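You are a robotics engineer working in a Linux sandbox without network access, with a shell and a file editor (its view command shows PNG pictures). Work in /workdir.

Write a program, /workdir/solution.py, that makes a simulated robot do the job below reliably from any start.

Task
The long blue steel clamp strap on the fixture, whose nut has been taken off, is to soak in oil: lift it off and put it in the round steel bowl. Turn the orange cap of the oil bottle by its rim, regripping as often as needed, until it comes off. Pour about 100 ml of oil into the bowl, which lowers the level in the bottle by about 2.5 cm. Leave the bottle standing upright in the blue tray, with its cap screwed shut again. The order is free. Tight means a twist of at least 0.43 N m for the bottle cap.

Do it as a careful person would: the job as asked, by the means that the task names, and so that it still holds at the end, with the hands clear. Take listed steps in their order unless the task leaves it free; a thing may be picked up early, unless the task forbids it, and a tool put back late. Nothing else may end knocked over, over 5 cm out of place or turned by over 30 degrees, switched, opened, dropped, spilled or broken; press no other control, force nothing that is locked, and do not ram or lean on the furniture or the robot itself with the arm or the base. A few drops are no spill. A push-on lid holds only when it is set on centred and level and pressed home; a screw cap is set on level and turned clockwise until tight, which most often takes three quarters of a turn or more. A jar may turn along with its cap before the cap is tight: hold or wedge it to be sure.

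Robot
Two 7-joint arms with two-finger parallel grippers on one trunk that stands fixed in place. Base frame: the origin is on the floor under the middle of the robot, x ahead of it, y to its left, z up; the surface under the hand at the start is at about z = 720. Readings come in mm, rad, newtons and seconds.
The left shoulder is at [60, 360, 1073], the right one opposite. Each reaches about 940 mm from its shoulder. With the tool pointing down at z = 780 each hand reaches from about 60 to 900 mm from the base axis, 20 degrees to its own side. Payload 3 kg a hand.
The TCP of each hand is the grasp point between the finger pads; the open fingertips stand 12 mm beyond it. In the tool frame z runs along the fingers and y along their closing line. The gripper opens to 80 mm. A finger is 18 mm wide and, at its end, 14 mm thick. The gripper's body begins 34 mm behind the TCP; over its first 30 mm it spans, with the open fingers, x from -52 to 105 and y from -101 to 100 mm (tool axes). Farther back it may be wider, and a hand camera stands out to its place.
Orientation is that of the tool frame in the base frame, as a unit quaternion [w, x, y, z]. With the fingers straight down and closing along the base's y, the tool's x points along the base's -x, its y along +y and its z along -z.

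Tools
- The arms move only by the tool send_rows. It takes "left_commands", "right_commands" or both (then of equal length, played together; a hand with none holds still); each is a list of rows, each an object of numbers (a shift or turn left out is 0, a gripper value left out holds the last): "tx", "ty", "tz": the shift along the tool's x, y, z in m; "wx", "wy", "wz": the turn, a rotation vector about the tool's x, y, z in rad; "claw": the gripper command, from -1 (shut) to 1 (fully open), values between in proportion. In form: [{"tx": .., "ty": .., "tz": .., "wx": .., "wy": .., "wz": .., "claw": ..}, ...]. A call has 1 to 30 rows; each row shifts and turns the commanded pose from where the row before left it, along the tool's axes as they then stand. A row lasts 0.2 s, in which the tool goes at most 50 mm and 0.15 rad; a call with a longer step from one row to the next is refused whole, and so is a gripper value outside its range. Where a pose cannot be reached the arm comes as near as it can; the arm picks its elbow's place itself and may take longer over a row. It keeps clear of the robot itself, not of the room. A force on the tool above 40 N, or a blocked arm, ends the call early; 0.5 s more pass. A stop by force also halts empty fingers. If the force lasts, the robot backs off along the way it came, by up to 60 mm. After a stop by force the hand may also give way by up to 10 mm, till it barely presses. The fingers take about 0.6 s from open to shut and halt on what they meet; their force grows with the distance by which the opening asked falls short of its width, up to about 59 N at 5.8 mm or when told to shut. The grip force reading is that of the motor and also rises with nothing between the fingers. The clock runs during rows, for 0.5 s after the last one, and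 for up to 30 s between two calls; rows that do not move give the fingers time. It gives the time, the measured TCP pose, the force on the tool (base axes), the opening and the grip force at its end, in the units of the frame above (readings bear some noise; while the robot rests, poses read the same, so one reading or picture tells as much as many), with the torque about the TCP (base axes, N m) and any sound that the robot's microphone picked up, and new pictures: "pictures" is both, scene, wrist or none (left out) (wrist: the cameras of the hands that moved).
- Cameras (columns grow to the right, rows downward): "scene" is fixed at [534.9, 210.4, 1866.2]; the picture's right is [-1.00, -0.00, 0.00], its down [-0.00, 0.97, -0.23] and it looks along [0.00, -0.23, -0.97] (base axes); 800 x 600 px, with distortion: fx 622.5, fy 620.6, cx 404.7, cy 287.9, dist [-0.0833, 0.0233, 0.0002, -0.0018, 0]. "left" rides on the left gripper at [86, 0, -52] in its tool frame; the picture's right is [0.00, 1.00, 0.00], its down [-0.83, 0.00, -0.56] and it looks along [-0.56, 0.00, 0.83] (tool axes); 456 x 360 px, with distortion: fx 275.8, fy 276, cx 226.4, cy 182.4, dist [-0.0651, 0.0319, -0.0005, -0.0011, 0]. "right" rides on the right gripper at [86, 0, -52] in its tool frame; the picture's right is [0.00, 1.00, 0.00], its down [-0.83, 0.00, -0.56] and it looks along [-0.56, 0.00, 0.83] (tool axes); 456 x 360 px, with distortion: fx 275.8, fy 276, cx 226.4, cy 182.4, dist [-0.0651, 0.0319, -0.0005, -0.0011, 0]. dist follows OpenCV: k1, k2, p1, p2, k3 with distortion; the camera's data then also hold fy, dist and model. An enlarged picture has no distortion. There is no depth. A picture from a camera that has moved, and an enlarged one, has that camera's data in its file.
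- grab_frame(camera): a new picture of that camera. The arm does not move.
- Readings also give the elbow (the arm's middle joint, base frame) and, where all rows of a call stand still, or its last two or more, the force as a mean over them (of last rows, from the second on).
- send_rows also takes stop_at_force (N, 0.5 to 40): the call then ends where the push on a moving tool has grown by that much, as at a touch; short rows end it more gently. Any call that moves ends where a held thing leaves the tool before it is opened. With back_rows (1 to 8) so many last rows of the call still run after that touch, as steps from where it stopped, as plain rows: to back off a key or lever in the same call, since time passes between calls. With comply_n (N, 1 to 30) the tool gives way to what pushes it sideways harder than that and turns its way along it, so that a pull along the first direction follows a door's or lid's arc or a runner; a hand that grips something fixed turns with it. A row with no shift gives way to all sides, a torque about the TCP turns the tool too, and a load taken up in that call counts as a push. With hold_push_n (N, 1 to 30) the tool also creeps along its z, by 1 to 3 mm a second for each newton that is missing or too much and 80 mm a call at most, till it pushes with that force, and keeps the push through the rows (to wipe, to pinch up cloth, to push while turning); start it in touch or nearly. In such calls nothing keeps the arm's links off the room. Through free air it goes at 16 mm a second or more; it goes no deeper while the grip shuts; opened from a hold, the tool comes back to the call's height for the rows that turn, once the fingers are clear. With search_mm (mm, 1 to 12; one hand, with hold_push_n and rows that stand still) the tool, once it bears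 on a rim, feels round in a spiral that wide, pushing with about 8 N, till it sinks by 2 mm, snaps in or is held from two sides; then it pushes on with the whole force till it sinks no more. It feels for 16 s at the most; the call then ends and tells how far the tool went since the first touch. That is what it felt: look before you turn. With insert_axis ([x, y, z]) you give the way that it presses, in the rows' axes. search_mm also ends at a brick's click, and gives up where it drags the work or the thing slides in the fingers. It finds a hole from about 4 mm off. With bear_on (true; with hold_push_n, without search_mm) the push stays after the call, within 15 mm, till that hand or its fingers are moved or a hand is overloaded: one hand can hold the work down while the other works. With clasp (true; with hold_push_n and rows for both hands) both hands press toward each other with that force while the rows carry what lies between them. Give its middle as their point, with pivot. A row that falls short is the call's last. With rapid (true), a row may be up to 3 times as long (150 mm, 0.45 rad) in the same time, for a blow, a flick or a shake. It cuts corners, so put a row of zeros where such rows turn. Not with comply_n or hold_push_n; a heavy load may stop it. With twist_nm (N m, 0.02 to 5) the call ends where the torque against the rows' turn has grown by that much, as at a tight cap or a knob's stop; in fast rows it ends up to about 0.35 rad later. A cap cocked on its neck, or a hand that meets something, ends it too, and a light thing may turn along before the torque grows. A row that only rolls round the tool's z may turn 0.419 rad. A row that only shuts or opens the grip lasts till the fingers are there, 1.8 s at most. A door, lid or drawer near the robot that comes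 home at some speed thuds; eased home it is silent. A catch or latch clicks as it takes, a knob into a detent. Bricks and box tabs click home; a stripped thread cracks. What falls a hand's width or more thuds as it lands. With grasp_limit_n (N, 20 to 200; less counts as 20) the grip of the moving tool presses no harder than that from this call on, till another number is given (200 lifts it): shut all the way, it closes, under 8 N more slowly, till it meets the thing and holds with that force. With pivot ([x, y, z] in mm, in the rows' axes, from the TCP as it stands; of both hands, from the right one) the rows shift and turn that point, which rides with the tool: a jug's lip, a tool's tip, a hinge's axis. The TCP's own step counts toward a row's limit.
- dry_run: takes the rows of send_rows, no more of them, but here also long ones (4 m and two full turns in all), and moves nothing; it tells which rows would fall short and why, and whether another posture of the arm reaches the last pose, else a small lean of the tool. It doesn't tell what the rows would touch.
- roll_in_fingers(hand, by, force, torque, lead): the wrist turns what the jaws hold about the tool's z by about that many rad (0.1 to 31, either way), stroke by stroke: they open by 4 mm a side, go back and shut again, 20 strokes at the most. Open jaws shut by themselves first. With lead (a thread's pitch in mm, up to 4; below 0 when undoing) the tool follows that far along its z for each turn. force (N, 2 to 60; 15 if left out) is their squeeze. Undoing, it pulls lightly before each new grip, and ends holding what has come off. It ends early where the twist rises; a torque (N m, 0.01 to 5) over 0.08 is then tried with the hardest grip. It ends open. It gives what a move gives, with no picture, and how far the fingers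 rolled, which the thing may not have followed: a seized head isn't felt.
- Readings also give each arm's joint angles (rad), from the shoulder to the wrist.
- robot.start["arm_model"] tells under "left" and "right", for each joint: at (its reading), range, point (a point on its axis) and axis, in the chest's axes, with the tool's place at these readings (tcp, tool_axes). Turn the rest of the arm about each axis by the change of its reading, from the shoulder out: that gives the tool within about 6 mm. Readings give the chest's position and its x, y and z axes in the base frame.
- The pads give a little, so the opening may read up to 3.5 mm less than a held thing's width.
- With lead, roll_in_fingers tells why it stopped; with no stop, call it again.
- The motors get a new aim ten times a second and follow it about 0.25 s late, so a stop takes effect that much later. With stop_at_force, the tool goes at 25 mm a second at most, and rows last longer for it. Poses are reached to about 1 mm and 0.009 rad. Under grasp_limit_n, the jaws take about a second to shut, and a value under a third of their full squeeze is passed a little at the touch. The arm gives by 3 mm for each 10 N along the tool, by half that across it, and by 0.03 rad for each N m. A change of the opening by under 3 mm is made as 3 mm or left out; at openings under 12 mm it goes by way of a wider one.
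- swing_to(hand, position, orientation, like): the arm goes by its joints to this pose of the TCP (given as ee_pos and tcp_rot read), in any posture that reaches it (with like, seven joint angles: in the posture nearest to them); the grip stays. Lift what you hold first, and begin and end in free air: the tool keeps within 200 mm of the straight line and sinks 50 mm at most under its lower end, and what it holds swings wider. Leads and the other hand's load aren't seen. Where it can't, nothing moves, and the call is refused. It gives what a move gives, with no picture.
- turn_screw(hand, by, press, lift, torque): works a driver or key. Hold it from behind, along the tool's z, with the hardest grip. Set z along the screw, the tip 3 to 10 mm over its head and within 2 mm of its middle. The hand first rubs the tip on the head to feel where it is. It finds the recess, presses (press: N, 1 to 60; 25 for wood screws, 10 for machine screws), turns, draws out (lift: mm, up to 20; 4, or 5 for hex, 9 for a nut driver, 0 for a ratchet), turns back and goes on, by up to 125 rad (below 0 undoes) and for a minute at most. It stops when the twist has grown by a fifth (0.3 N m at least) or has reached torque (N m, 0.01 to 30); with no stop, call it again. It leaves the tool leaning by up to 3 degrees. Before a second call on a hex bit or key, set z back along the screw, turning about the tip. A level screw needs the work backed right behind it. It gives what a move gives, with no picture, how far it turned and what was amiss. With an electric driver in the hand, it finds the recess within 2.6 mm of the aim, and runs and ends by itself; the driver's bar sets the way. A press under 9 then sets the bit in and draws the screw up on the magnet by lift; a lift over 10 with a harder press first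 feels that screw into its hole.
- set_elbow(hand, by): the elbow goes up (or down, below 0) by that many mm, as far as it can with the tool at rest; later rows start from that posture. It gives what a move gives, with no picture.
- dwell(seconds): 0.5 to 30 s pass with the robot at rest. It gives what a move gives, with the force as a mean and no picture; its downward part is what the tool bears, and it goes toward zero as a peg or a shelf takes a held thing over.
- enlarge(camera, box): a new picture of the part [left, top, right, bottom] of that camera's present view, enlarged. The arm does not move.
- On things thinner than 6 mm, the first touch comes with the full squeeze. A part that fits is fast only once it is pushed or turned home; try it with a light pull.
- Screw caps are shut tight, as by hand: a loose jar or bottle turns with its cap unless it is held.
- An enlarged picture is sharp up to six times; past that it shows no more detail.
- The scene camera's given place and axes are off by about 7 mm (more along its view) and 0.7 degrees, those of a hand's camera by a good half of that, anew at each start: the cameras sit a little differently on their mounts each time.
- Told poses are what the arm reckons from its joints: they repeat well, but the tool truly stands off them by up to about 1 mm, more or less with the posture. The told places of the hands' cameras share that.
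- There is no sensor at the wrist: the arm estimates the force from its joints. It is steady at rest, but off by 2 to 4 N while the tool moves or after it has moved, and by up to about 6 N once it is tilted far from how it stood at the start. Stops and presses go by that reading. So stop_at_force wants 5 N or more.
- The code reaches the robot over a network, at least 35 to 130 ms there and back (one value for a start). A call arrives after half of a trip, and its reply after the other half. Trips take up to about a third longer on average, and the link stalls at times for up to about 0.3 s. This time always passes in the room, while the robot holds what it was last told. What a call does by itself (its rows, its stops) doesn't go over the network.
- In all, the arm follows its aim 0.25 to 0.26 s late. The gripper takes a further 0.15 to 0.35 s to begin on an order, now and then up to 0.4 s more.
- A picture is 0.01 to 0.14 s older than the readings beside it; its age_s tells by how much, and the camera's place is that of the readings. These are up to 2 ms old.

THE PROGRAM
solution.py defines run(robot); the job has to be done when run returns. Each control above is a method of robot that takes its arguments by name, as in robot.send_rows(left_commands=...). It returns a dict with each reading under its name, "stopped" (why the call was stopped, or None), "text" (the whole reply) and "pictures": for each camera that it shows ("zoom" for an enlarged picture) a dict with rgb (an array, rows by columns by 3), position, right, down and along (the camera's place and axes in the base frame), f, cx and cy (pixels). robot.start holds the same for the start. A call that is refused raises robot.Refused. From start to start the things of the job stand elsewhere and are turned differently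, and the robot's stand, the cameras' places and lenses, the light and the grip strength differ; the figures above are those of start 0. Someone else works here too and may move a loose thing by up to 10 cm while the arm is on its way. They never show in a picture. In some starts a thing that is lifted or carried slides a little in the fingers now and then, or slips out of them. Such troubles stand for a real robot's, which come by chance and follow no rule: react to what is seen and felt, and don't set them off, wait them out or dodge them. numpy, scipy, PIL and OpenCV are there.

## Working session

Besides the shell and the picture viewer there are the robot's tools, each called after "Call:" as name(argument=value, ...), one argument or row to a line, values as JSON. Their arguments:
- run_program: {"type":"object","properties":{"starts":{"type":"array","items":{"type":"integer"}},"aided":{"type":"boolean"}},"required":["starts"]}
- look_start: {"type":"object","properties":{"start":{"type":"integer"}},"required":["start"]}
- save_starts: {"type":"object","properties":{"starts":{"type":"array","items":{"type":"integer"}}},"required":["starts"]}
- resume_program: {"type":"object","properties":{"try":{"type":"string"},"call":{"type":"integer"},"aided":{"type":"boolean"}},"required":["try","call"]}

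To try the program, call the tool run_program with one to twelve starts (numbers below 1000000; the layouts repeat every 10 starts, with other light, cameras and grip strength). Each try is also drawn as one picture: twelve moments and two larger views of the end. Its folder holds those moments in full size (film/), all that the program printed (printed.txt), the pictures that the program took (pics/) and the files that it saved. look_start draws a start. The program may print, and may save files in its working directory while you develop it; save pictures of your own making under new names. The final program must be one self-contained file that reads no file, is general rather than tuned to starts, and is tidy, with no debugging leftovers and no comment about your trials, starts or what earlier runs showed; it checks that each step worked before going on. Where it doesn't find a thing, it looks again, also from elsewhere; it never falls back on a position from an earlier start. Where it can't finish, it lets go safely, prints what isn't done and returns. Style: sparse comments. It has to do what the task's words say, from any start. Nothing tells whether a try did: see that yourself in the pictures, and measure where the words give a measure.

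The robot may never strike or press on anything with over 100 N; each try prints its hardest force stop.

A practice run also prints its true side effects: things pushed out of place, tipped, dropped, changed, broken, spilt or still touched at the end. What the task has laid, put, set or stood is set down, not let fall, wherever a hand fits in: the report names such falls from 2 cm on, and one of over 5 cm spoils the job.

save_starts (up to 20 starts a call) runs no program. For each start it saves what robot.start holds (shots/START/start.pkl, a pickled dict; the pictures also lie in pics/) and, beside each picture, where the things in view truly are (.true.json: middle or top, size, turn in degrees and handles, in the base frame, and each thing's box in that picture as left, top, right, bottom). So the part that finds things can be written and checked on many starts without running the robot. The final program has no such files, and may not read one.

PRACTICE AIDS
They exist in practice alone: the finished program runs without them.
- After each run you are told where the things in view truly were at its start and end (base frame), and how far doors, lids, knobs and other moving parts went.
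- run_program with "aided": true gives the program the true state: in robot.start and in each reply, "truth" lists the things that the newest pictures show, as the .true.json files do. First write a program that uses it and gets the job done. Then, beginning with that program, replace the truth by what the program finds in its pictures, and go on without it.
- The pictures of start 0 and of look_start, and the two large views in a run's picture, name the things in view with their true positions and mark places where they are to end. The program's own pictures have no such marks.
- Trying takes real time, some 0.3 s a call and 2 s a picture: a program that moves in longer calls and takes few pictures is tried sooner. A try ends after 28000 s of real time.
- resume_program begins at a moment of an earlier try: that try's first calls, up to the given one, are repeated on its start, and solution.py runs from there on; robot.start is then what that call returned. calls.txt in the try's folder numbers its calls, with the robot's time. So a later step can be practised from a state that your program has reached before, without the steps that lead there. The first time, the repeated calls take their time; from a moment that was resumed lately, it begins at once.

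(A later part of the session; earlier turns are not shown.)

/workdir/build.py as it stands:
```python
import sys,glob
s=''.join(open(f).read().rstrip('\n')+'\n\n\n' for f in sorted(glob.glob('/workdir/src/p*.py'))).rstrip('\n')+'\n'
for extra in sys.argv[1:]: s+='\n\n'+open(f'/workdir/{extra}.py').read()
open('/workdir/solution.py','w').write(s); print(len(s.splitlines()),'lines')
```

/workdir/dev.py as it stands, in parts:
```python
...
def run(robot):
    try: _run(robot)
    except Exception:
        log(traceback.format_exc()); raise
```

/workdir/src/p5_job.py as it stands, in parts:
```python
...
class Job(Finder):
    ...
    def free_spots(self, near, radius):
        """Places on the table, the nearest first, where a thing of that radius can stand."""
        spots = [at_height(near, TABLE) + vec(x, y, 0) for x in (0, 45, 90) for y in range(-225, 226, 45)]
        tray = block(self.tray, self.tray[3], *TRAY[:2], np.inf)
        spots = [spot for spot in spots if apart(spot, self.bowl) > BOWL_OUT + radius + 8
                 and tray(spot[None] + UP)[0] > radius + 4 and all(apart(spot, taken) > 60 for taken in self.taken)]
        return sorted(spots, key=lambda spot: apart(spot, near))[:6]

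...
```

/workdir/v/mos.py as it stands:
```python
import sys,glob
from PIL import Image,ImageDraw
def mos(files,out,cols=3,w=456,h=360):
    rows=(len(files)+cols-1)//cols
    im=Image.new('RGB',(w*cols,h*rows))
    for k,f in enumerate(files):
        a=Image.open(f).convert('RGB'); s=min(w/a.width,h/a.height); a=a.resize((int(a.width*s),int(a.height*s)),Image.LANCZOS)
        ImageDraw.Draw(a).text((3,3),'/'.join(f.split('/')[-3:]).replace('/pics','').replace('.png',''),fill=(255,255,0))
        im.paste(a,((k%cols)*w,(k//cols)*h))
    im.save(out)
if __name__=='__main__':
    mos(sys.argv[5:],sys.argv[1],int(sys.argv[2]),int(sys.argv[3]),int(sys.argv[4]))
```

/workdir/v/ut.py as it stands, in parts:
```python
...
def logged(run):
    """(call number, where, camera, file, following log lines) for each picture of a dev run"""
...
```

```bash
cd /workdir && cat src/p2_see.py dev.py v/lg.sh
```

```text
# ---------------------------------------------------------------- seeing

CAP_ALONE = np.vstack([circle(CAP_R - 0.8, 0), circle(CAP_R, -1), circle(CAP_R, -CAP_H)])
CAP_AND_RING = np.vstack([CAP_ALONE, circle(CAP_R, RING_H - CAP_TOP_H - 0.5)])
RING = np.vstack([circle(CAP_R - 1.2 + 1.2 * np.cos(a), 1.2 * np.sin(a)) for a in rad([-80, -40, 0, 40, 80])])


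class View:
    """A picture with its camera, white-balanced on the grey surroundings."""

    def __init__(self, picture, arm=None):
        self.arm = arm
        self.told_place = np.array(picture["position"], float)
        self.told_axes = np.column_stack([picture["right"], picture["down"], picture["along"]])
        self.f = picture["f"]
        self.K = np.array([[self.f, 0, picture["cx"]], [0, picture.get("fy", self.f), picture["cy"]], [0, 0, 1]])
        self.dist = np.array(picture.get("dist", np.zeros(5)), float)
        rgb = cv2.GaussianBlur(np.asarray(picture["rgb"], np.float32), (0, 0), 0.7)
        grey = rgb.mean(2)
        usable = (grey > 40) & (rgb.max(2) < 240)
        self.rgb = rgb / np.median(rgb[usable] / grey[usable, None], 0) if usable.any() else rgb
        self.size = grey.shape

    @property
    def camera(self):
        error = np.zeros(6) if self.arm is None else self.arm.mount_error
        return self.told_place + self.told_axes @ error[:3], self.told_axes @ turn(error[3:])

    def scale(self, point):
        """Millimetres per pixel at a point."""
        place, axes = self.camera
        return max((point - place) @ axes[:, 2], 1.0) / self.f

    def project(self, points):
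        place, axes = self.camera
        local = (points - place) @ axes
        flat = local[..., :2] / np.maximum(local[..., 2:], 1.0)
        x, y = flat[..., 0], flat[..., 1]
        r = np.minimum(x * x + y * y, 2.0)
        k1, k2, p1, p2, k3 = self.dist
        gain = 1 + r * (k1 + r * (k2 + r * k3))
        bent = np.stack([x * gain + 2 * p1 * x * y + p2 * (r + 2 * x * x),
                         y * gain + 2 * p2 * x * y + p1 * (r + 2 * y * y)], -1)
        return np.clip(bent * self.K.diagonal()[:2] + self.K[:2, 2], -5e3, 5e3)

    def on_plane(self, pixels, z):
        """Where the rays through the pixels meet the height z."""
        place, axes = self.camera
        flat = cv2.undistortPoints(np.asarray(pixels, float).reshape(-1, 1, 2), self.K, self.dist)[:, 0]
        rays = np.column_stack([flat, np.ones(len(flat))]) @ axes.T
        return place + rays * ((z - place[2]) / np.minimum(rays[:, 2:], -1e-3))

    def shows(self, pixels, margin=1.5):
        far = np.array(self.size[::-1]) - 1 - margin
        return ((pixels > margin) & (pixels < far)).all(-1)

    def share_shown(self, points):
        """How much of the outline of the points lies in the picture."""
        hull = cv2.convexHull(self.project(points).astype(np.float32))
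        frame = np.float32([[0, 0], [1, 0], [1, 1], [0, 1]] * np.array(self.size[::-1]))
        return cv2.intersectConvexConvex(hull, frame)[0] / max(cv2.contourArea(hull), 1.0)

    def sample(self, image, points):
        """The image's values at a grid of points, and which of them are in the picture."""
        pixels = self.project(points).astype(np.float32)
        return cv2.remap(image, pixels[..., 0], pixels[..., 1], cv2.INTER_LINEAR), self.shows(pixels)

    def mask(self, colour):
        r, g, b = np.moveaxis(cv2.GaussianBlur(self.rgb, (0, 0), 1.0) if colour == "violet" else self.rgb, 2, 0)
        if colour == "orange":
            return (r - b > 0.40 * r + 4) & (g > 0.5 * r) & (g < 0.93 * r) & (g - b > 0.9 * (r - g))
        if colour == "blue":
            return (b - r > 0.22 * b + 3) & (g - r > 0.2 * (b - r))
        return (b - (r + g) / 2 > 0.035 * (r + g + b) + 0.8) & (g - r < 0.42 * (b - r) + 1)

    def blobs(self, colour, join=3):
        mask = cv2.morphologyEx(self.mask(colour).astype(np.uint8), cv2.MORPH_CLOSE, np.ones((join, join), np.uint8))
        mask = cv2.morphologyEx(mask, cv2.MORPH_OPEN, cv2.getStructuringElement(cv2.MORPH_ELLIPSE, (3, 3)))
        contours, _ = cv2.findContours(mask, cv2.RETR_EXTERNAL, cv2.CHAIN_APPROX_NONE)
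        return [Blob(self, c) for c in contours if cv2.contourArea(c) > 40]


class Blob:
    """A patch of one colour, to be compared with the outline of a convex shape."""

    def __init__(self, view, contour):
        self.view, self.contour = view, contour
        edge = contour[:, 0].astype(float)
        edge = edge[view.shows(edge)]
        self.edge = edge[::max(1, len(edge) // 120)]

    def outer(self):
        """The patch without its dents, where something may hide a part of it."""
        hull = cv2.convexHull(self.contour)
        whole = Blob(self.view, hull)
        whole.edge = self.edge[[cv2.pointPolygonTest(hull, tuple(p), True) < 1.6 for p in self.edge]]
        return whole

    def footprint(self, z):
        """Middle, length, width and heading of the patch, taken to lie at the height z."""
        flat = self.view.on_plane(self.contour[:, 0], z)[:, :2].astype(np.float32)
        (x, y), (a, b), angle = cv2.minAreaRect(flat)
        return vec(x, y, z), max(a, b), min(a, b), rad(angle + (90 if b > a else 0))

    def gaps(self, points):
        """How far each edge pixel lies outside the outline of the points, in pixels."""
        pixels = self.view.project(points)
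        hull = pixels[cv2.convexHull(pixels.astype(np.float32), returnPoints=False)[:, 0]]
        along = np.roll(hull, -1, 0) - hull
        normal = along[:, ::-1] * [1, -1] / (np.linalg.norm(along, axis=1)[:, None] + 1e-9)
        return (self.edge @ normal.T - (hull * normal).sum(1)).max(1) + 0.5

    def match(self, points):
        """The share of the shape's outline that the patch fills, and the share of the patch inside it."""
        shape, patch = np.zeros((2, *self.view.size), np.uint8)
        cv2.fillConvexPoly(shape, cv2.convexHull(self.view.project(points).round().astype(np.int32)), 1)
        cv2.drawContours(patch, [self.contour], -1, 1, -1)
        both = int((shape & patch).sum())
        return both / max(int(shape.sum()), 1), both / int(patch.sum())


def fit(blobs, shape_at, guess, spread):
    """The values near guess (give or take spread) for which shape_at(values) has the blobs' outlines."""
    guess, spread = np.array(guess, float), np.array(spread, float)

    def misfit(x, softness):
        points = shape_at(guess + x[:-1] * spread)
        parts = [x]
        for blob in blobs:
            gaps = (blob.gaps(points) - 0.5 * x[-1]) / softness
            parts.append(np.sign(gaps) * np.sqrt(np.log1p(gaps ** 2)) * softness * 5 / np.sqrt(len(gaps) + 1))
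        return np.concatenate(parts)

    x = np.zeros(len(guess) + 1)
    for softness in (4.0, 1.0):
        x = optimize.least_squares(misfit, x + 1e-3, args=(softness,), diff_step=1e-3, xtol=1e-4, ftol=1e-4,
                                   max_nfev=30).x
    return guess + x[:-1] * spread


def box_at(size):
    return lambda v: corners(size) @ turn([0, 0, v[3]]).T + v[:3]


def see_box(blobs, size, z):
    """Middle and heading of the box of this size, its middle at the height z, that best matches a patch, or None."""
    best, best_score = None, 0.7
    for blob in blobs:
        blob = blob.outer()
        middle, length, width, yaw = blob.footprint(z)
        if len(blob.edge) < 15 or not (0.6 * size[0] < length < 1.5 * size[0] and 0.4 * size[1] < width < size[1] + 70):
            continue
        for first_yaw in [yaw] if size[0] > 2 * size[1] else [yaw, yaw + np.pi / 2]:
            found = fit([blob], box_at(size), [*middle, first_yaw], [30, 30, 1, 0.5])
            points = box_at(size)(found)
            fill, inside = blob.match(points)
            if inside > 0.8 and fill * inside > best_score and blob.view.share_shown(points) > 0.8:
                best, best_score = found, fill * inside
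    return best


def see_strap(view, floors=(STRAP_SEAT,)):
    """Middle and heading of the strap lying at one of these heights, or None."""
    blobs = view.blobs("violet", 5)
    for floor in floors:
        found = see_box(blobs, STRAP, floor + STRAP[2] / 2)
        if found is not None and (floor < STRAP_SEAT or found[0] > BENCH_REACH):
            return np.r_[found[:3], wrap(found[3] + np.pi / 2, np.pi) - np.pi / 2]
    return None


def see_tray(view, near=None):
    """Middle and heading of the tray, or None; near a given place it may show in several parts."""
    z = TABLE + TRAY[2] / 2
    blobs = [blob for blob in view.blobs("blue", 5) if 100 < blob.footprint(z)[0][0] < BENCH_REACH]
    parts = [blob.contour for blob in blobs if near is not None and apart(blob.footprint(z)[0], near) < 200]
    return see_box(blobs + ([Blob(view, np.vstack(parts))] if len(parts) > 1 else []), TRAY, z)


def see_cap(view, z=TABLE + CAP_TOP_H, shape=CAP_AND_RING):
    """The middle of the cap's top at about the height z and its patch in the view, or None."""
    best, best_score = None, 0.72
    for blob in view.blobs("orange"):
        pixel, sides, _ = cv2.minAreaRect(blob.contour)
        middle = view.on_plane(pixel, z - 9)[0]
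        if len(blob.edge) < 12 or not 28 < max(sides) * view.scale(middle) < 70:
            continue
        top = fit([blob], lambda v: shape + v, at_height(middle, z), [20, 20, 1])
        fill, inside = blob.match(shape + top)
        if fill * inside > best_score and view.shows(view.project(shape + top), 0).all():
            best, best_score = (top, blob), fill * inside
    return best


def fit_part(blob, shape, guess, spread, axes=np.eye(3)):
    """The place near guess where a shape has the outline of a partly hidden patch, and how well."""
    blob = blob.outer()
    if len(blob.edge) < 12:
        return guess, 0.0
    place = guess + axes @ fit([blob], lambda v: (shape + v) @ axes.T + guess, np.zeros(3), spread)
    points = shape @ axes.T + place
    width = np.ptp(blob.edge, axis=0).max() / np.ptp(blob.view.project(points), axis=0).max()
    return place, np.mean(abs(blob.gaps(points)) < 2.0) * min(width, 1 / width)


def see_part(view, shape, guess, spread, axes=np.eye(3)):
    """The place of an orange part that is known to lie near guess, or None."""
    fits = [fit_part(blob, shape, guess, spread, axes) for blob in view.blobs("orange")
            if apart(blob.contour[:, 0].mean(0), view.project(guess)) * view.scale(guess) < 35]
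    place, score = max(fits, key=lambda found: found[1], default=(None, 0))
    return place if score > 0.6 else None


def see_ring(view, near, reach=150):
    """The middle of the ring on the open bottle's neck within reach of a place, or None."""
    fits = []
    for blob in view.blobs("orange"):
        pixel, sides, _ = cv2.minAreaRect(blob.contour)
        middle = view.on_plane(pixel, near[2])[0]
        if apart(middle, near) < reach and 30 < max(sides) * view.scale(middle) < 48:
            fits.append(fit_part(blob, RING, middle, [20, 20, 1]))
    place, score = max(fits, key=lambda found: found[1], default=(None, 0))
    return place if score > 0.7 else None


def see_level(view, foot):
    """Height of the oil above the foot of an upright bottle, from the step that it makes on the far wall."""
    pitch, sides = 0.25, np.linspace(-1.1, 1.1, 45)
    heights = np.arange(0.0, 140.0, pitch)
    rim = foot + OIL_R * np.array([heading(bearing(foot - view.camera[0]) + side) for side in sides])
    green = np.log(view.rgb[..., 1] + 5).astype(np.float32)

    def band(wall, low, high):
        mean = ndimage.uniform_filter1d(wall, int((high - low) / pitch), axis=0)
        return ndimage.shift(mean, (-(low + high) / 2 / pitch, 0), order=1, mode="nearest")

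    best, best_score = None, 0.06
    for slant in np.arange(-9.0, 9.1, 1.5):
        wall, _ = view.sample(green, rim + (heights[:, None] + slant * np.sin(sides))[..., None] * UP)
        steps = band(wall, 0.5, 3) - np.maximum(band(wall, -3, -0.5), band(wall, -24, -12))
        score = np.clip(steps, -0.1, 0.4).mean(1) * (heights > 25) * (heights < 130)
        if score.max() > best_score:
            edge = np.clip(band(wall, 0, 1.5) - band(wall, -1.5, 0), 0, 0.3)[:, 12:-12].mean(1)
            edge = edge * (abs(heights - heights[score.argmax()]) < 3)
            weights = np.maximum(edge - 0.6 * edge.max(), 0) + 1e-12
            best, best_score = float(weights @ heights / weights.sum()), score.max()
    return best


def calibrate(blobs, top):
    """Fits the cap's place together with how the hand cameras that saw it sit on their mounts."""
    arms = list(dict.fromkeys(blob.view.arm for blob in blobs))

    def shape_at(values):
        for i, arm in enumerate(arms):
            arm.mount_error = values[3 + 6 * i:9 + 6 * i]
        return CAP_AND_RING + values[:3]

    values = fit(blobs, shape_at, np.r_[top[:2], TABLE + CAP_TOP_H, np.zeros(6 * len(arms))],
                 np.r_[20, 20, 1, np.tile([3, 3, 3, 0.005, 0.005, 0.005], len(arms))])
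    shape_at(values)
    return values[:3]


def rim_votes(view, middle, reach, pitch):
    """For a grid of centres, how well the picture's edges follow the two circles of the bowl's rim."""
    rim = int(BOWL_OUT / pitch) + 2
    steps = np.arange(-int(reach / pitch) - rim, int(reach / pitch) + rim + 1) * pitch
    x, y = np.meshgrid(steps, steps)
    grey, seen = view.sample(np.log(view.rgb.mean(2) + 15), np.dstack([x, y, 0 * x]) + at_height(middle, BOWL_RIM))
    seen = ndimage.binary_erosion(seen, iterations=2)
    grey = cv2.GaussianBlur(grey, (0, 0), 0.8)
    slope = (cv2.Sobel(grey, -1, 1, 0) + 1j * cv2.Sobel(grey, -1, 0, 1)) / (8 * pitch)
    edges = seen * slope ** 2 / (abs(slope) ** 2 + 0.02 ** 2)
    steps = np.arange(-rim, rim + 1) * pitch
    offset = steps[None] + 1j * steps[:, None]
    rings = sum(np.exp(-0.5 * ((abs(offset) - r) / (0.6 * pitch)) ** 2) for r in (BOWL_IN, BOWL_OUT))
    votes = signal.fftconvolve(edges, rings * np.exp(-2j * np.angle(offset)), "valid").real
    shown = signal.fftconvolve(seen.astype(float), rings, "valid")
    score = votes / np.maximum(shown, 0.7 * rings.sum())
    i, j = np.unravel_index(score.argmax(), score.shape)
    return at_height(middle, BOWL_RIM) + vec(x[0, j + rim], y[i + rim, 0], 0), score[i, j]


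def rate_bowl(view, near, reach):
    """The likeliest middle of the bowl's rim within reach of a place, and how much of the rim shows there."""
    return rim_votes(view, rim_votes(view, near, reach, 3.0)[0], 6, 1.0)


def see_bowl(view, near, reach):
    middle, score = rate_bowl(view, near, reach)
    return middle if score > 0.42 else None
import sys, traceback
np.set_printoptions(precision=1, suppress=True, linewidth=200)
_log = open("log.txt", "w")
_truth, _n = {}, [0]
def log(*a): print(*a, file=_log, flush=True)
def _where():
    names = [f.name for f in traceback.extract_stack() if hasattr(Job, f.name) and f.name not in ("work", "__init__", "persist")]
    return ">".join(names)
def _note(reply):
    for t in reply.get("truth") or []:
        if "centre" not in t or t["centre"][0] > 1030: continue
        now = np.r_[t["centre"], t.get("yaw", 0) * 0, t.get("tilt", 0)]
        old = _truth.get(t["name"])
        if old is None and t["name"] in ("long stop strap", "rinse bowl", "way oil bottle", "bottle cap", "hardware tray") or old is not None and abs(now - old).max() > 1.9:
            log("      TRUE", t["name"].split()[-1], [int(c) for c in t["centre"]], t.get("yaw"), t.get("tilt"))
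            _truth[t["name"]] = now
        _truth.setdefault(t["name"], now)
_call = Link.call
def _logged(self, name, **k):
    if not _n[0]: _note(self.readings)
    _n[0] += 1
    r = _call(self, name, **k)
    side = k.get("hand") or ("left" if "left_commands" in k else "right")
    if name == "grab_frame": log(_n[0], _where(), "PIC", k["camera"])
    else:
        extra = {a: b for a, b in r.items() if not a.startswith(("left", "right", "chest", "stopped in")) and a not in ("t", "text", "pictures", "truth") and b}
        log(_n[0], "%.0f" % r["t"], _where(), name[:4], side[0], r[side + "_ee_pos"], "o", r[side + "_opening"], "F", [round(f) for f in r[side + "_force"]], extra or "")
    _note(r)
    return r
Link.call = _logged
def _wrap(name):
    f = globals()[name]
    def g(*a, **k):
        out = f(*a, **k)
        log("     ", name, (out[0], round(out[1], 2)) if name == 'rate_bowl' else out[0] if isinstance(out, tuple) else out if name not in ("see_strap", "see_tray") or out is None else out * [1, 1, 1, 57.3])
        return out
    globals()[name] = g
for _name in [n for n in list(globals()) if n.startswith("see_") and n not in ("see_box", "see_bowl")] + ["calibrate", "rate_bowl"]: _wrap(_name)
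_tip = Job.tip
def _tipped(self, *a):
    log("      tip", [round(float(x), 3) for x in a if np.isscalar(x)], "foot", self.foot_in_hand, "flow %.4f" % self.flow)
    return _tip(self, *a)
Job.tip = _tipped
_init = Trouble.__init__
def _raised(self, *a):
    Exception.__init__(self, *a); log("!!", _n[0], type(self).__name__, *a)
Trouble.__init__ = _raised
_run = run
def run(robot):
    try: _run(robot)
    except Exception:
        log(traceback.format_exc()); raise
#!/bin/bash
# lg.sh run [grep pattern]
sed -e 's/\[\([^]]*\)\]/\1/g' -e 's/, /,/g' -e 's/  */ /g' -e 's/stopped in row//' -e 's/the force on the tool changed by as much as was asked[^}]*/FORCE/' /workdir/runs/$1/log.txt | grep -E "${2:-.}" | cut -c1-${3:-170}
```

```bash
cd /workdir && cat v/fake.py v/ut.py; ls runs; cat runs/009_start8/printed.txt | tail -20
```

```text
# kinematic stub: tests the planning with perfect perception
import sys,pickle,time; sys.path.insert(0,'/workdir/v')
from ut import *
g=src(); globals().update(g)
np.set_printoptions(precision=1,suppress=True,linewidth=200)
class Fake:
    class Refused(Exception): pass
    def __init__(s,L,rng=None,amp=0):
        s.start=pickle.load(open(f'/workdir/shots/{L}/start.pkl','rb')); s.r={k:v for k,v in s.start.items()}
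        s.m={h:Model(s.start,h) for h in('left','right')}; th=truth(L); s.rows=0; s.calls=0; s.pics=0; s.slack=9; s.short=0
        s.strap=np.r_[th['long stop strap']['centre'],rad(-79)]
        for _ in range(1000):
            d=lambda: np.r_[rng.uniform(-amp,amp,2),0] if amp else 0
            s.bottle=at_height(th['way oil bottle']['centre'],720)+d(); s.bowl=at_height(th['rinse bowl']['centre'],801)+d()
            s.tray=np.r_[at_height(th['nut tray']['top'],735)+d(),rad(th['nut tray']['yaw'])]
            T=block(s.tray,s.tray[3],160,110,2000)
            if not amp or (apart(s.bottle,s.bowl)>150 and T(s.bottle[None])[0]>42 and T(s.bowl[None])[0]>110 and s.bottle[0]>230 and s.bowl[0]>270 and s.tray[0]>250): break
    def pub(s,h,q):
        p,R=s.m[h].forward(q)[:2]; x,y,z,w=Rotation.from_matrix(R).as_quat()
        s.r.update({h+'_ee_pos':list(p),h+'_tcp_rot':[w,x,y,z],h+'_joint angles':list(q)})
    def send_rows(s,left_commands=None,right_commands=None,stop_at_force=None,**k):
        h='left' if left_commands else 'right'; rows=left_commands or right_commands; assert len(rows)<=30
        q=np.array(s.r[h+'_joint angles']); p,R=s.m[h].forward(q)[:2]; s.calls+=1; stopped=None
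        for r in rows:
            t=np.array([r.get(k,0) for k in('tx','ty','tz')])*1000; w=np.array([r.get(k,0) for k in('wx','wy','wz')])
            assert np.linalg.norm(t)<=50 and np.linalg.norm(w)<=.15
            p=p+R@t; R=R@turn(w); s.rows+=1
            if stop_at_force and h=='right' and t[0]<-.5 and p[2]<720+98+(4 if apart(p,s.tray)<20 else 0): stopped='force'; break
            n=s.m[h].solve((p,R),q)
            if n is None: s.short+=1; print('   SHORT',h,p,q)
            else: q=n; s.slack=min(s.slack,s.m[h].slack(q))
            if 'claw' in r: s.r[h+'_opening']=(r['claw']+1)*40 if r['claw']>-1 else (73 if h=='right' else 37)
        s.pub(h,q); return dict(s.r,stopped=stopped)
    def dwell(s,seconds): return dict(s.r,stopped=None)
    def grab_frame(s,camera): s.pics+=1; return {'pictures':{camera:None}}
    def roll_in_fingers(s,hand,by,**k):
        s.r['left_opening']=35 if by<0 else 52; s.q_roll=s.r['left_joint angles']
        return dict(s.r,stopped='come off' if by<0 else 'twist',**{'fingers rolled':0})
class B:
    def gaps(s,p): return np.zeros(3)
    class view: scale=lambda p:1
def test(L,rng=None,amp=0,verbose=False):
    f=Fake(L,rng,amp); lev=iter([87,87,70,70,62,62,62])
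    g.update(View=lambda *a:'v',see_cap=lambda v,*a,**k:(f.bottle+191*UP,B()),see_bowl=lambda *a,**k:f.bowl,rate_bowl=lambda *a:(f.bowl,.8),see_ring=lambda v,near,*a:near,see_tray=lambda *a,**k:f.tray,see_strap=lambda *a,**k:f.strap.copy(),
      calibrate=lambda *a:f.bottle+191*UP,see_part=lambda v,sh,guess,*a,**k:guess,see_level=lambda *a:next(lev))
    g['Job'].strap_in_bowl=lambda s:s.look_at(s.left,s.bowl,280); g['Job'].bottle_in_tray=lambda s:s.look_at(s.right,at_height(s.tray,820),330)
    job=g['Job'](f); log=[]; choose=job.choose
    def ch(arm,options,skip=()):
        t=time.time(); c=choose(arm,options,skip); fr=sys._getframe(2).f_code.co_name
        if c:
            key=c; c=(c[1],options[c[0]][1])
            qs=arm.model.follow(arm.joints,c[0]); s1=job.strain(arm,qs,job.obstacles(arm),arm.load); s2=job.strain(arm,arm.model.follow(qs[-1],c[1][1:]),job.obstacles(arm,skip),None if 'load' in skip else arm.load) if len(c[1])>1 else 0
            R=c[1][0][1]
            if fr in ('lower_strap','lift_strap') and not amp: log.append(str(np.degrees(key[0]).round()))
            if verbose or max(s1,s2)>.7: log.append('%s:%s %.2f/%.2f az%.0f el%.0f'%(arm.side[0],fr,s1,s2,np.degrees(bearing(R[:,2] if R[2,2]>-.99 else -R[:,0])),np.degrees(np.arcsin(np.clip(R[2,2],-1,1)))))
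        else: log.append(f'{arm.side[0]}:{fr} NONE')
        return c and key
    job.choose=ch; t=time.time()
    try: job.work(); res='ok'
    except g['Trouble'] as e: res='FAIL '+str(e)
    print(L,res,'bot',f.bottle[:2],'bowl',f.bowl[:2],'tray',f.tray[:2],f'calls {f.calls} rows {f.rows} pics {f.pics} slack {f.slack:.2f} {time.time()-t:.0f}s','|',' ; '.join(log),flush=True)
if __name__=='__main__':
    from multiprocessing import Pool
    amp=float(sys.argv[1]); n=int(sys.argv[2]); vb=len(sys.argv)>3
    def one(i): test(i%10,np.random.default_rng(i),amp,vb)
    with Pool(2) as P: P.map(one,range(n) if not vb else map(int,sys.argv[3:]),1)
import json,numpy as np,cv2,sys
sys.path.insert(0,'/workdir')
def load(f):
    c=json.load(open(f+'.json')); c['rgb']=cv2.imread(f+'.png')[...,::-1].copy()
    for k in('position','right','down','along'): c[k]=np.array(c[k],float)
    return c
def save(f,im): cv2.imwrite(f,np.ascontiguousarray(im[...,::-1]))
import glob,os
def truth(L):
    th={}
    for f in glob.glob('/workdir/shots/*/pics/000_*.true.json'):
        if int(f.split('/')[3])%10==L%10:
            for t in json.load(open(f))['things']: th[t['name']]=t
    return th
def pics(run): return [f[:-4] for f in sorted(glob.glob(f'/workdir/runs/{run}/pics/*.png'))]
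def src():
    g={}
    for f in sorted(glob.glob('/workdir/src/p*.py')): exec(compile(open(f).read(),f,'exec'),g)
    return g
def logged(run):
    """(call number, where, camera, file, following log lines) for each picture of a dev run"""
    L=open(f'/workdir/runs/{run}/log.txt').read().split('\n'); fs=[f for f in pics(run) if '/000_' not in f]; out=[]
    for i,l in enumerate(L):
        if ' PIC ' in l:
            w=l.split(); j=i+1
            while j<len(L) and L[j].startswith(' '): j+=1
            out.append((int(w[0]),w[1],w[-1],fs[len(out)] if len(out)<len(fs) else None,L[i+1:j]))
    return out
002_start0
003_start0
004_start0
005_start0
006_start0
006_start1
006_start2
006_start3
006_start4
006_start5
006_start6
006_start7
006_start8
006_start9
007_start0
008_start0
009_start1
009_start2
009_start3
009_start4
009_start5
009_start6
009_start7
009_start8
009_start9
```

```bash
cd /workdir && sed -i 's/tray = block(self.tray, self.tray\[3\], \*TRAY\[:2\], np.inf)/tray = block(self.tray, self.tray[3], *TRAY[:2], TABLE + 1000)/' src/p5_job.py && OMP_NUM_THREADS=1 timeout 550 python3 v/fake.py 0 10 2>&1 | cut -c1-420
```

```text
0 ok bot [404. -33.] bowl [426. 147.] tray [ 340. -175.] calls 75 rows 728 pics 31 slack 0.21 13s | [ 0.  0. 26.] ; [-20.   0.   0.]
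1 ok bot [308. -84.] bowl [302. 174.] tray [ 304. -245.] calls 77 rows 758 pics 31 slack 0.20 16s | [ 0.  0. 26.] ; [-40.  18.   8.]
3 ok bot [ 366. -226.] bowl [311.   8.] tray [ 361. -627.] calls 75 rows 763 pics 31 slack 0.18 11s | [ 0.  0. 32.] ; [-20.   0.   0.]
2 ok bot [421.  41.] bowl [482. 356.] tray [ 394. -267.] calls 75 rows 759 pics 31 slack 0.21 14s | [ 0. 19. 44.] ; [20.  0.  0.]
5 ok bot [346. -95.] bowl [388. 211.] tray [ 407. -336.] calls 76 rows 783 pics 31 slack 0.10 13s | [ 0.  0. 38.] ; [-20.   0.   0.] ; l:lower_strap 0.25/0.75 az-20 el-90
4 ok bot [253.  98.] bowl [461. 163.] tray [ 411. -406.] calls 77 rows 794 pics 31 slack 0.15 14s | [ 0.  0. 26.] ; [-40.   0.   0.]
6 ok bot [ 299. -250.] bowl [343.  35.] tray [ 287. -673.] calls 76 rows 799 pics 31 slack 0.21 12s | [ 0.  0. 26.] ; [-20.   0.   0.]
7 ok bot [ 457. -127.] bowl [382. 255.] tray [ 396. -382.] calls 75 rows 760 pics 31 slack 0.11 13s | [ 0.  0. 32.] ; [40.  9.  0.]
9 ok bot [ 321. -121.] bowl [322. 109.] tray [ 351. -352.] calls 76 rows 758 pics 31 slack 0.11 13s | [ 0.  0. 26.] ; [-40.   0.   0.] ; l:lower_strap 0.17/0.71 az-40 el-90
8 ok bot [249. -17.] bowl [307. 270.] tray [ 280. -254.] calls 76 rows 793 pics 31 slack 0.01 15s | [ 0.  0. 32.] ; [-20.  26.   0.] ; l:lower_strap 0.16/1.09 az160 el-64
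```

```bash
cd /workdir && python3 build.py dev
```

```text
1416 lines
```

Call:
run_program(
  starts=[10,11,12,13,14,15,16,17,18,19],
  aided=true,
)

```text
start 10: the program ran to its end; ended at 124 s after 60 calls; force stops 0; side effects: none; picture: runs/010_start10/film.png
truly, at the start (base frame, mm): long stop strap middle [839.0, 120.0, 950.0], turned -79.0 degrees; rinse bowl middle [426.0, 147.0, 760.0], turned 173.0 degrees; way oil bottle middle [404.0, -33.0, 814.0], turned 90.0 degrees; nut tray top [340.0, -175.0, 724.0], turned -34.0 degrees; bottle cap middle [404.0, -33.0, 903.0], turned 90.0 degrees
truly, at the end (base frame, mm): long stop strap middle [422.0, 151.0, 734.0], turned 160.0 degrees; rinse bowl middle [425.0, 148.0, 760.0], turned 173.0 degrees; way oil bottle middle [404.0, -33.0, 814.0], turned 90.0 degrees; nut tray top [340.0, -175.0, 724.0], turned -34.0 degrees; bottle cap middle [404.0, -33.0, 903.0], turned 90.0 degrees; ball-nose milling tool middle [675.0, 154.0, 750.0], turned 8.0 degrees; front left clamp stud middle [845.0, 88.0, 948.0], turned -79.0 degrees; spanner middle [503.0, -150.0, 725.0], turned -78.0 degrees; hardware tray middle [340.0, -175.0, 735.0], turned -34.0 degrees; front left flange nut middle [700.0, 350.0, 729.0], turned -90.0 degrees; chip brush middle [643.0, -170.0, 728.0], turned -98.0 degrees
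Stopped: the left arm has no free way to the strap.

start 11: the program ran to its end; ended at 89 s after 43 calls; force stops 0; side effects: none; picture: runs/010_start11/film.png
truly, at the start (base frame, mm): long stop strap middle [839.0, 120.0, 950.0], turned -79.0 degrees; rinse bowl middle [302.0, 174.0, 760.0], turned 22.0 degrees; way oil bottle middle [308.0, -84.0, 814.0], turned 53.0 degrees; nut tray top [304.0, -245.0, 724.0], turned -86.0 degrees; front left clamp stud middle [845.0, 88.0, 948.0], turned -79.0 degrees; bottle cap middle [308.0, -84.0, 903.0], turned 53.0 degrees
truly, at the end (base frame, mm): long stop strap middle [299.0, 174.0, 734.0], turned 140.0 degrees; rinse bowl middle [302.0, 174.0, 760.0], turned 22.0 degrees; way oil bottle middle [308.0, -84.0, 814.0], turned 53.0 degrees; nut tray top [304.0, -245.0, 724.0], turned -86.0 degrees; bottle cap middle [308.0, -84.0, 903.0], turned 53.0 degrees; ball-nose milling tool middle [675.0, 154.0, 750.0], turned 8.0 degrees; spanner middle [437.0, -150.0, 725.0], turned -78.0 degrees
Stopped: the left arm has no free way to the strap.

start 12: the program ran to its end; ended at 107 s after 49 calls; force stops 0; side effects: none; picture: runs/010_start12/film.png
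truly, at the start (base frame, mm): long stop strap middle [939.0, 270.0, 950.0], turned -79.0 degrees; rinse bowl middle [482.0, 356.0, 760.0], turned 121.0 degrees; way oil bottle middle [421.0, 41.0, 814.0], turned -163.0 degrees; nut tray top [394.0, -267.0, 724.0], turned 155.0 degrees; bottle cap middle [421.0, 41.0, 903.0], turned -163.0 degrees
truly, at the end (base frame, mm): long stop strap middle [480.0, 354.0, 734.0], turned -160.0 degrees; rinse bowl middle [482.0, 356.0, 760.0], turned 121.0 degrees; way oil bottle middle [421.0, 41.0, 814.0], turned -163.0 degrees; nut tray top [394.0, -267.0, 724.0], turned 155.0 degrees; bottle cap middle [421.0, 41.0, 903.0], turned -163.0 degrees; ball-nose milling tool middle [775.0, 304.0, 750.0], turned 8.0 degrees; front left flange nut middle [800.0, 500.0, 729.0], turned -90.0 degrees; aluminium test block middle [680.0, 670.0, 740.0], turned -85.0 degrees; front left clamp stud middle [946.0, 239.0, 948.0], turned -77.0 degrees
Stopped: the left arm has no free way to the strap.

start 13: the program ran to its end; ended at 86 s after 42 calls; force stops 0; side effects: none; picture: runs/010_start13/film.png
truly, at the start (base frame, mm): long stop strap middle [839.0, 20.0, 950.0], turned -79.0 degrees; rinse bowl middle [311.0, 8.0, 760.0], turned 173.0 degrees; way oil bottle middle [366.0, -226.0, 814.0], turned 68.0 degrees; nut tray top [361.0, -627.0, 724.0], turned 176.0 degrees; bottle cap middle [366.0, -226.0, 903.0], turned 68.0 degrees
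truly, at the end (base frame, mm): long stop strap middle [307.0, 8.0, 734.0], turned -180.0 degrees; rinse bowl middle [311.0, 8.0, 760.0], turned 173.0 degrees; way oil bottle middle [366.0, -226.0, 814.0], turned 68.0 degrees; nut tray top [361.0, -627.0, 724.0], turned 176.0 degrees; bottle cap middle [366.0, -226.0, 903.0], turned 68.0 degrees; ball-nose milling tool middle [675.0, 54.0, 750.0], turned 8.0 degrees; hardware tray middle [361.0, -627.0, 735.0], turned 176.0 degrees
Stopped: the left arm has no free way to the strap.

start 14: the program ran to its end; ended at 86 s after 43 calls; force stops 0; side effects: none; picture: runs/010_start14/film.png
truly, at the start (base frame, mm): long stop strap middle [839.0, 120.0, 950.0], turned -79.0 degrees; rinse bowl middle [461.0, 163.0, 760.0], turned 71.0 degrees; way oil bottle middle [253.0, 98.0, 814.0], turned -133.0 degrees; nut tray top [411.0, -406.0, 724.0], turned 108.0 degrees; front left clamp stud middle [845.0, 88.0, 948.0], turned -79.0 degrees; chip brush middle [557.0, -170.0, 728.0], turned -98.0 degrees; tyre mould segment middle [1019.0, -132.0, 1006.0], turned -79.0 degrees
truly, at the end (base frame, mm): long stop strap middle [459.0, 166.0, 734.0], turned 120.0 degrees; rinse bowl middle [461.0, 163.0, 760.0], turned 71.0 degrees; way oil bottle middle [253.0, 98.0, 814.0], turned -133.0 degrees; nut tray top [411.0, -406.0, 724.0], turned 108.0 degrees; bottle cap middle [253.0, 98.0, 903.0], turned -133.0 degrees; ball-nose milling tool middle [675.0, 154.0, 750.0], turned 8.0 degrees; front left clamp stud middle [845.0, 88.0, 948.0], turned -79.0 degrees; front left flange nut middle [700.0, 350.0, 729.0], turned -90.0 degrees; spanner middle [418.0, -150.0, 725.0], turned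 -78.0 degrees; chip brush middle [557.0, -170.0, 728.0], turned -98.0 degrees
Stopped: the left arm has no free way to the strap.

start 15: the program ran to its end; ended at 89 s after 42 calls; force stops 0; side effects: none; picture: runs/010_start15/film.png
truly, at the start (base frame, mm): long stop strap middle [839.0, 20.0, 950.0], turned -79.0 degrees; rinse bowl middle [388.0, 211.0, 760.0], turned 25.0 degrees; way oil bottle middle [346.0, -95.0, 814.0], turned 155.0 degrees; nut tray top [407.0, -336.0, 724.0], turned 22.0 degrees; front left clamp stud middle [845.0, -12.0, 948.0], turned -79.0 degrees; front right flange nut middle [942.0, -503.0, 971.0], turned -79.0 degrees
truly, at the end (base frame, mm): long stop strap middle [384.0, 212.0, 734.0], turned 160.0 degrees; rinse bowl middle [388.0, 211.0, 760.0], turned 25.0 degrees; way oil bottle middle [346.0, -95.0, 814.0], turned 155.0 degrees; nut tray top [407.0, -336.0, 724.0], turned 22.0 degrees; bottle cap middle [346.0, -95.0, 903.0], turned 155.0 degrees; ball-nose milling tool middle [675.0, 54.0, 750.0], turned 8.0 degrees; aluminium test block middle [580.0, 420.0, 740.0], turned -85.0 degrees
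Stopped: the left arm has no free way to the strap.

start 16: the program ran to its end; ended at 88 s after 45 calls; force stops 0; side effects: none; picture: runs/010_start16/film.png
truly, at the start (base frame, mm): long stop strap middle [839.0, 70.0, 950.0], turned -79.0 degrees; rinse bowl middle [343.0, 35.0, 760.0], turned -146.0 degrees; way oil bottle middle [299.0, -250.0, 814.0], turned 143.0 degrees; nut tray top [287.0, -673.0, 724.0], turned 154.0 degrees; bottle cap middle [299.0, -250.0, 903.0], turned 143.0 degrees; front left clamp stud middle [845.0, 38.0, 948.0], turned -79.0 degrees
truly, at the end (base frame, mm): long stop strap middle [339.0, 35.0, 734.0], turned -180.0 degrees; rinse bowl middle [343.0, 35.0, 760.0], turned -146.0 degrees; way oil bottle middle [299.0, -250.0, 814.0], turned 143.0 degrees; nut tray top [287.0, -673.0, 724.0], turned 154.0 degrees; bottle cap middle [299.0, -250.0, 903.0], turned 143.0 degrees; ball-nose milling tool middle [675.0, 104.0, 750.0], turned 8.0 degrees; hardware tray middle [287.0, -673.0, 735.0], turned 154.0 degrees
Stopped: the left arm has no free way to the strap.

start 17: the program ran to its end; ended at 316 s after 120 calls; force stops 0; side effects: none; picture: runs/010_start17/film.png
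truly, at the start (base frame, mm): long stop strap middle [839.0, 20.0, 950.0], turned -79.0 degrees; rinse bowl middle [382.0, 255.0, 760.0], turned -148.0 degrees; way oil bottle middle [457.0, -127.0, 814.0], turned -11.0 degrees; nut tray top [396.0, -382.0, 724.0], turned 158.0 degrees; bottle cap middle [457.0, -127.0, 903.0], turned -11.0 degrees; front left clamp stud middle [845.0, -12.0, 948.0], turned -79.0 degrees; ball-nose milling tool middle [675.0, 54.0, 750.0], turned 8.0 degrees; front left flange nut middle [700.0, 250.0, 729.0], turned -90.0 degrees; spanner middle [560.0, -164.0, 725.0], turned -78.0 degrees
truly, at the end (base frame, mm): rinse bowl middle [382.0, 255.0, 760.0], turned -148.0 degrees; way oil bottle middle [396.0, -383.0, 818.0], turned -28.0 degrees; nut tray top [396.0, -382.0, 724.0], turned 157.0 degrees; bottle cap middle [396.0, -383.0, 907.0], turned 36.0 degrees

start 18: the program ran to its end; ended at 99 s after 49 calls; force stops 0; side effects: none; picture: runs/010_start18/film.png
truly, at the start (base frame, mm): long stop strap middle [839.0, 70.0, 950.0], turned -79.0 degrees; rinse bowl middle [307.0, 270.0, 760.0], turned -19.0 degrees; way oil bottle middle [249.0, -17.0, 814.0], turned -162.0 degrees; nut tray top [280.0, -254.0, 724.0], turned 179.0 degrees; front left clamp stud middle [845.0, 38.0, 948.0], turned -79.0 degrees; aluminium test block middle [580.0, 470.0, 740.0], turned -85.0 degrees; chip brush middle [566.0, -220.0, 728.0], turned -98.0 degrees
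truly, at the end (base frame, mm): long stop strap middle [306.0, 270.0, 734.0], turned 140.0 degrees; rinse bowl middle [307.0, 270.0, 760.0], turned -19.0 degrees; way oil bottle middle [249.0, -17.0, 814.0], turned -162.0 degrees; nut tray top [280.0, -254.0, 724.0], turned 179.0 degrees; bottle cap middle [249.0, -17.0, 903.0], turned -162.0 degrees; aluminium test block middle [580.0, 470.0, 740.0], turned -85.0 degrees; ball-nose milling tool middle [675.0, 104.0, 750.0], turned 8.0 degrees; front left flange nut middle [700.0, 300.0, 729.0], turned -90.0 degrees
Stopped: the left arm has no free way to the strap.

start 19: the program ran to its end; ended at 145 s after 73 calls; force stops 0; side effects: none; picture: runs/010_start19/film.png
truly, at the start (base frame, mm): long stop strap middle [839.0, 120.0, 950.0], turned -79.0 degrees; rinse bowl middle [322.0, 109.0, 760.0], turned 170.0 degrees; way oil bottle middle [321.0, -121.0, 814.0], turned 31.0 degrees; nut tray top [351.0, -352.0, 724.0], turned -140.0 degrees; bottle cap middle [321.0, -121.0, 903.0], turned 31.0 degrees; front left clamp stud middle [845.0, 88.0, 948.0], turned -79.0 degrees
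truly, at the end (base frame, mm): long stop strap middle [320.0, 112.0, 734.0], turned 140.0 degrees; rinse bowl middle [322.0, 109.0, 760.0], turned 170.0 degrees; way oil bottle middle [321.0, -121.0, 814.0], turned 31.0 degrees; nut tray top [351.0, -352.0, 724.0], turned -140.0 degrees; bottle cap middle [321.0, -121.0, 903.0], turned 31.0 degrees; ball-nose milling tool middle [675.0, 154.0, 750.0], turned 8.0 degrees
Stopped: the left arm has no free way to the strap.
```

```bash
cd /workdir && for i in 10 11 12 13 14 15 16 17 18 19; do echo == $i; v/lg.sh 010_start$i '!!' 110; done; python3 - <<'E'
import sys; sys.path.insert(0,'v')
from ut import *
fs=[]
for i in range(10,20):
    l=[x for x in logged(f'010_start{i}') if 'strap_in_bowl' in x[1]]
    fs.append(l[0][3]+'.png')
import subprocess
subprocess.run(['python3','v/mos.py','/tmp/m.png','4','456','360']+fs)
E
```

```text
== 10
!! 20 Again the strap was not where it had been seen
!! 38 Again the strap was not seen in the bowl
!! 60 NoWay the left arm has no free way to the strap
== 11
!! 20 Again the strap was not where it had been seen
!! 39 Again the strap was not seen in the bowl
!! 43 NoWay the left arm has no free way to the strap
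== 12
!! 39 Again the strap was not seen in the bowl
!! 49 NoWay the left arm has no free way to the strap
== 13
!! 20 Again the strap was not where it had been seen
!! 38 Again the strap was not seen in the bowl
!! 42 NoWay the left arm has no free way to the strap
== 14
!! 20 Again the strap was not where it had been seen
!! 39 Again the strap was not seen in the bowl
!! 43 NoWay the left arm has no free way to the strap
== 15
!! 20 Again the strap was not where it had been seen
!! 38 Again the strap was not seen in the bowl
!! 42 NoWay the left arm has no free way to the strap
== 16
!! 22 Again the strap was not where it had been seen
!! 41 Again the strap was not seen in the bowl
!! 45 NoWay the left arm has no free way to the strap
== 17
!! 36 Again the strap was not seen in the bowl
== 18
!! 9 Again the views of the cap disagree
!! 26 Again the strap was not where it had been seen
!! 45 Again the strap was not seen in the bowl
!! 49 NoWay the left arm has no free way to the strap
== 19
!! 9 Again the views of the cap disagree
!! 15 Again the views of the cap disagree
!! 49 Again the strap was not seen in the bowl
!! 73 NoWay the left arm has no free way to the strap
```

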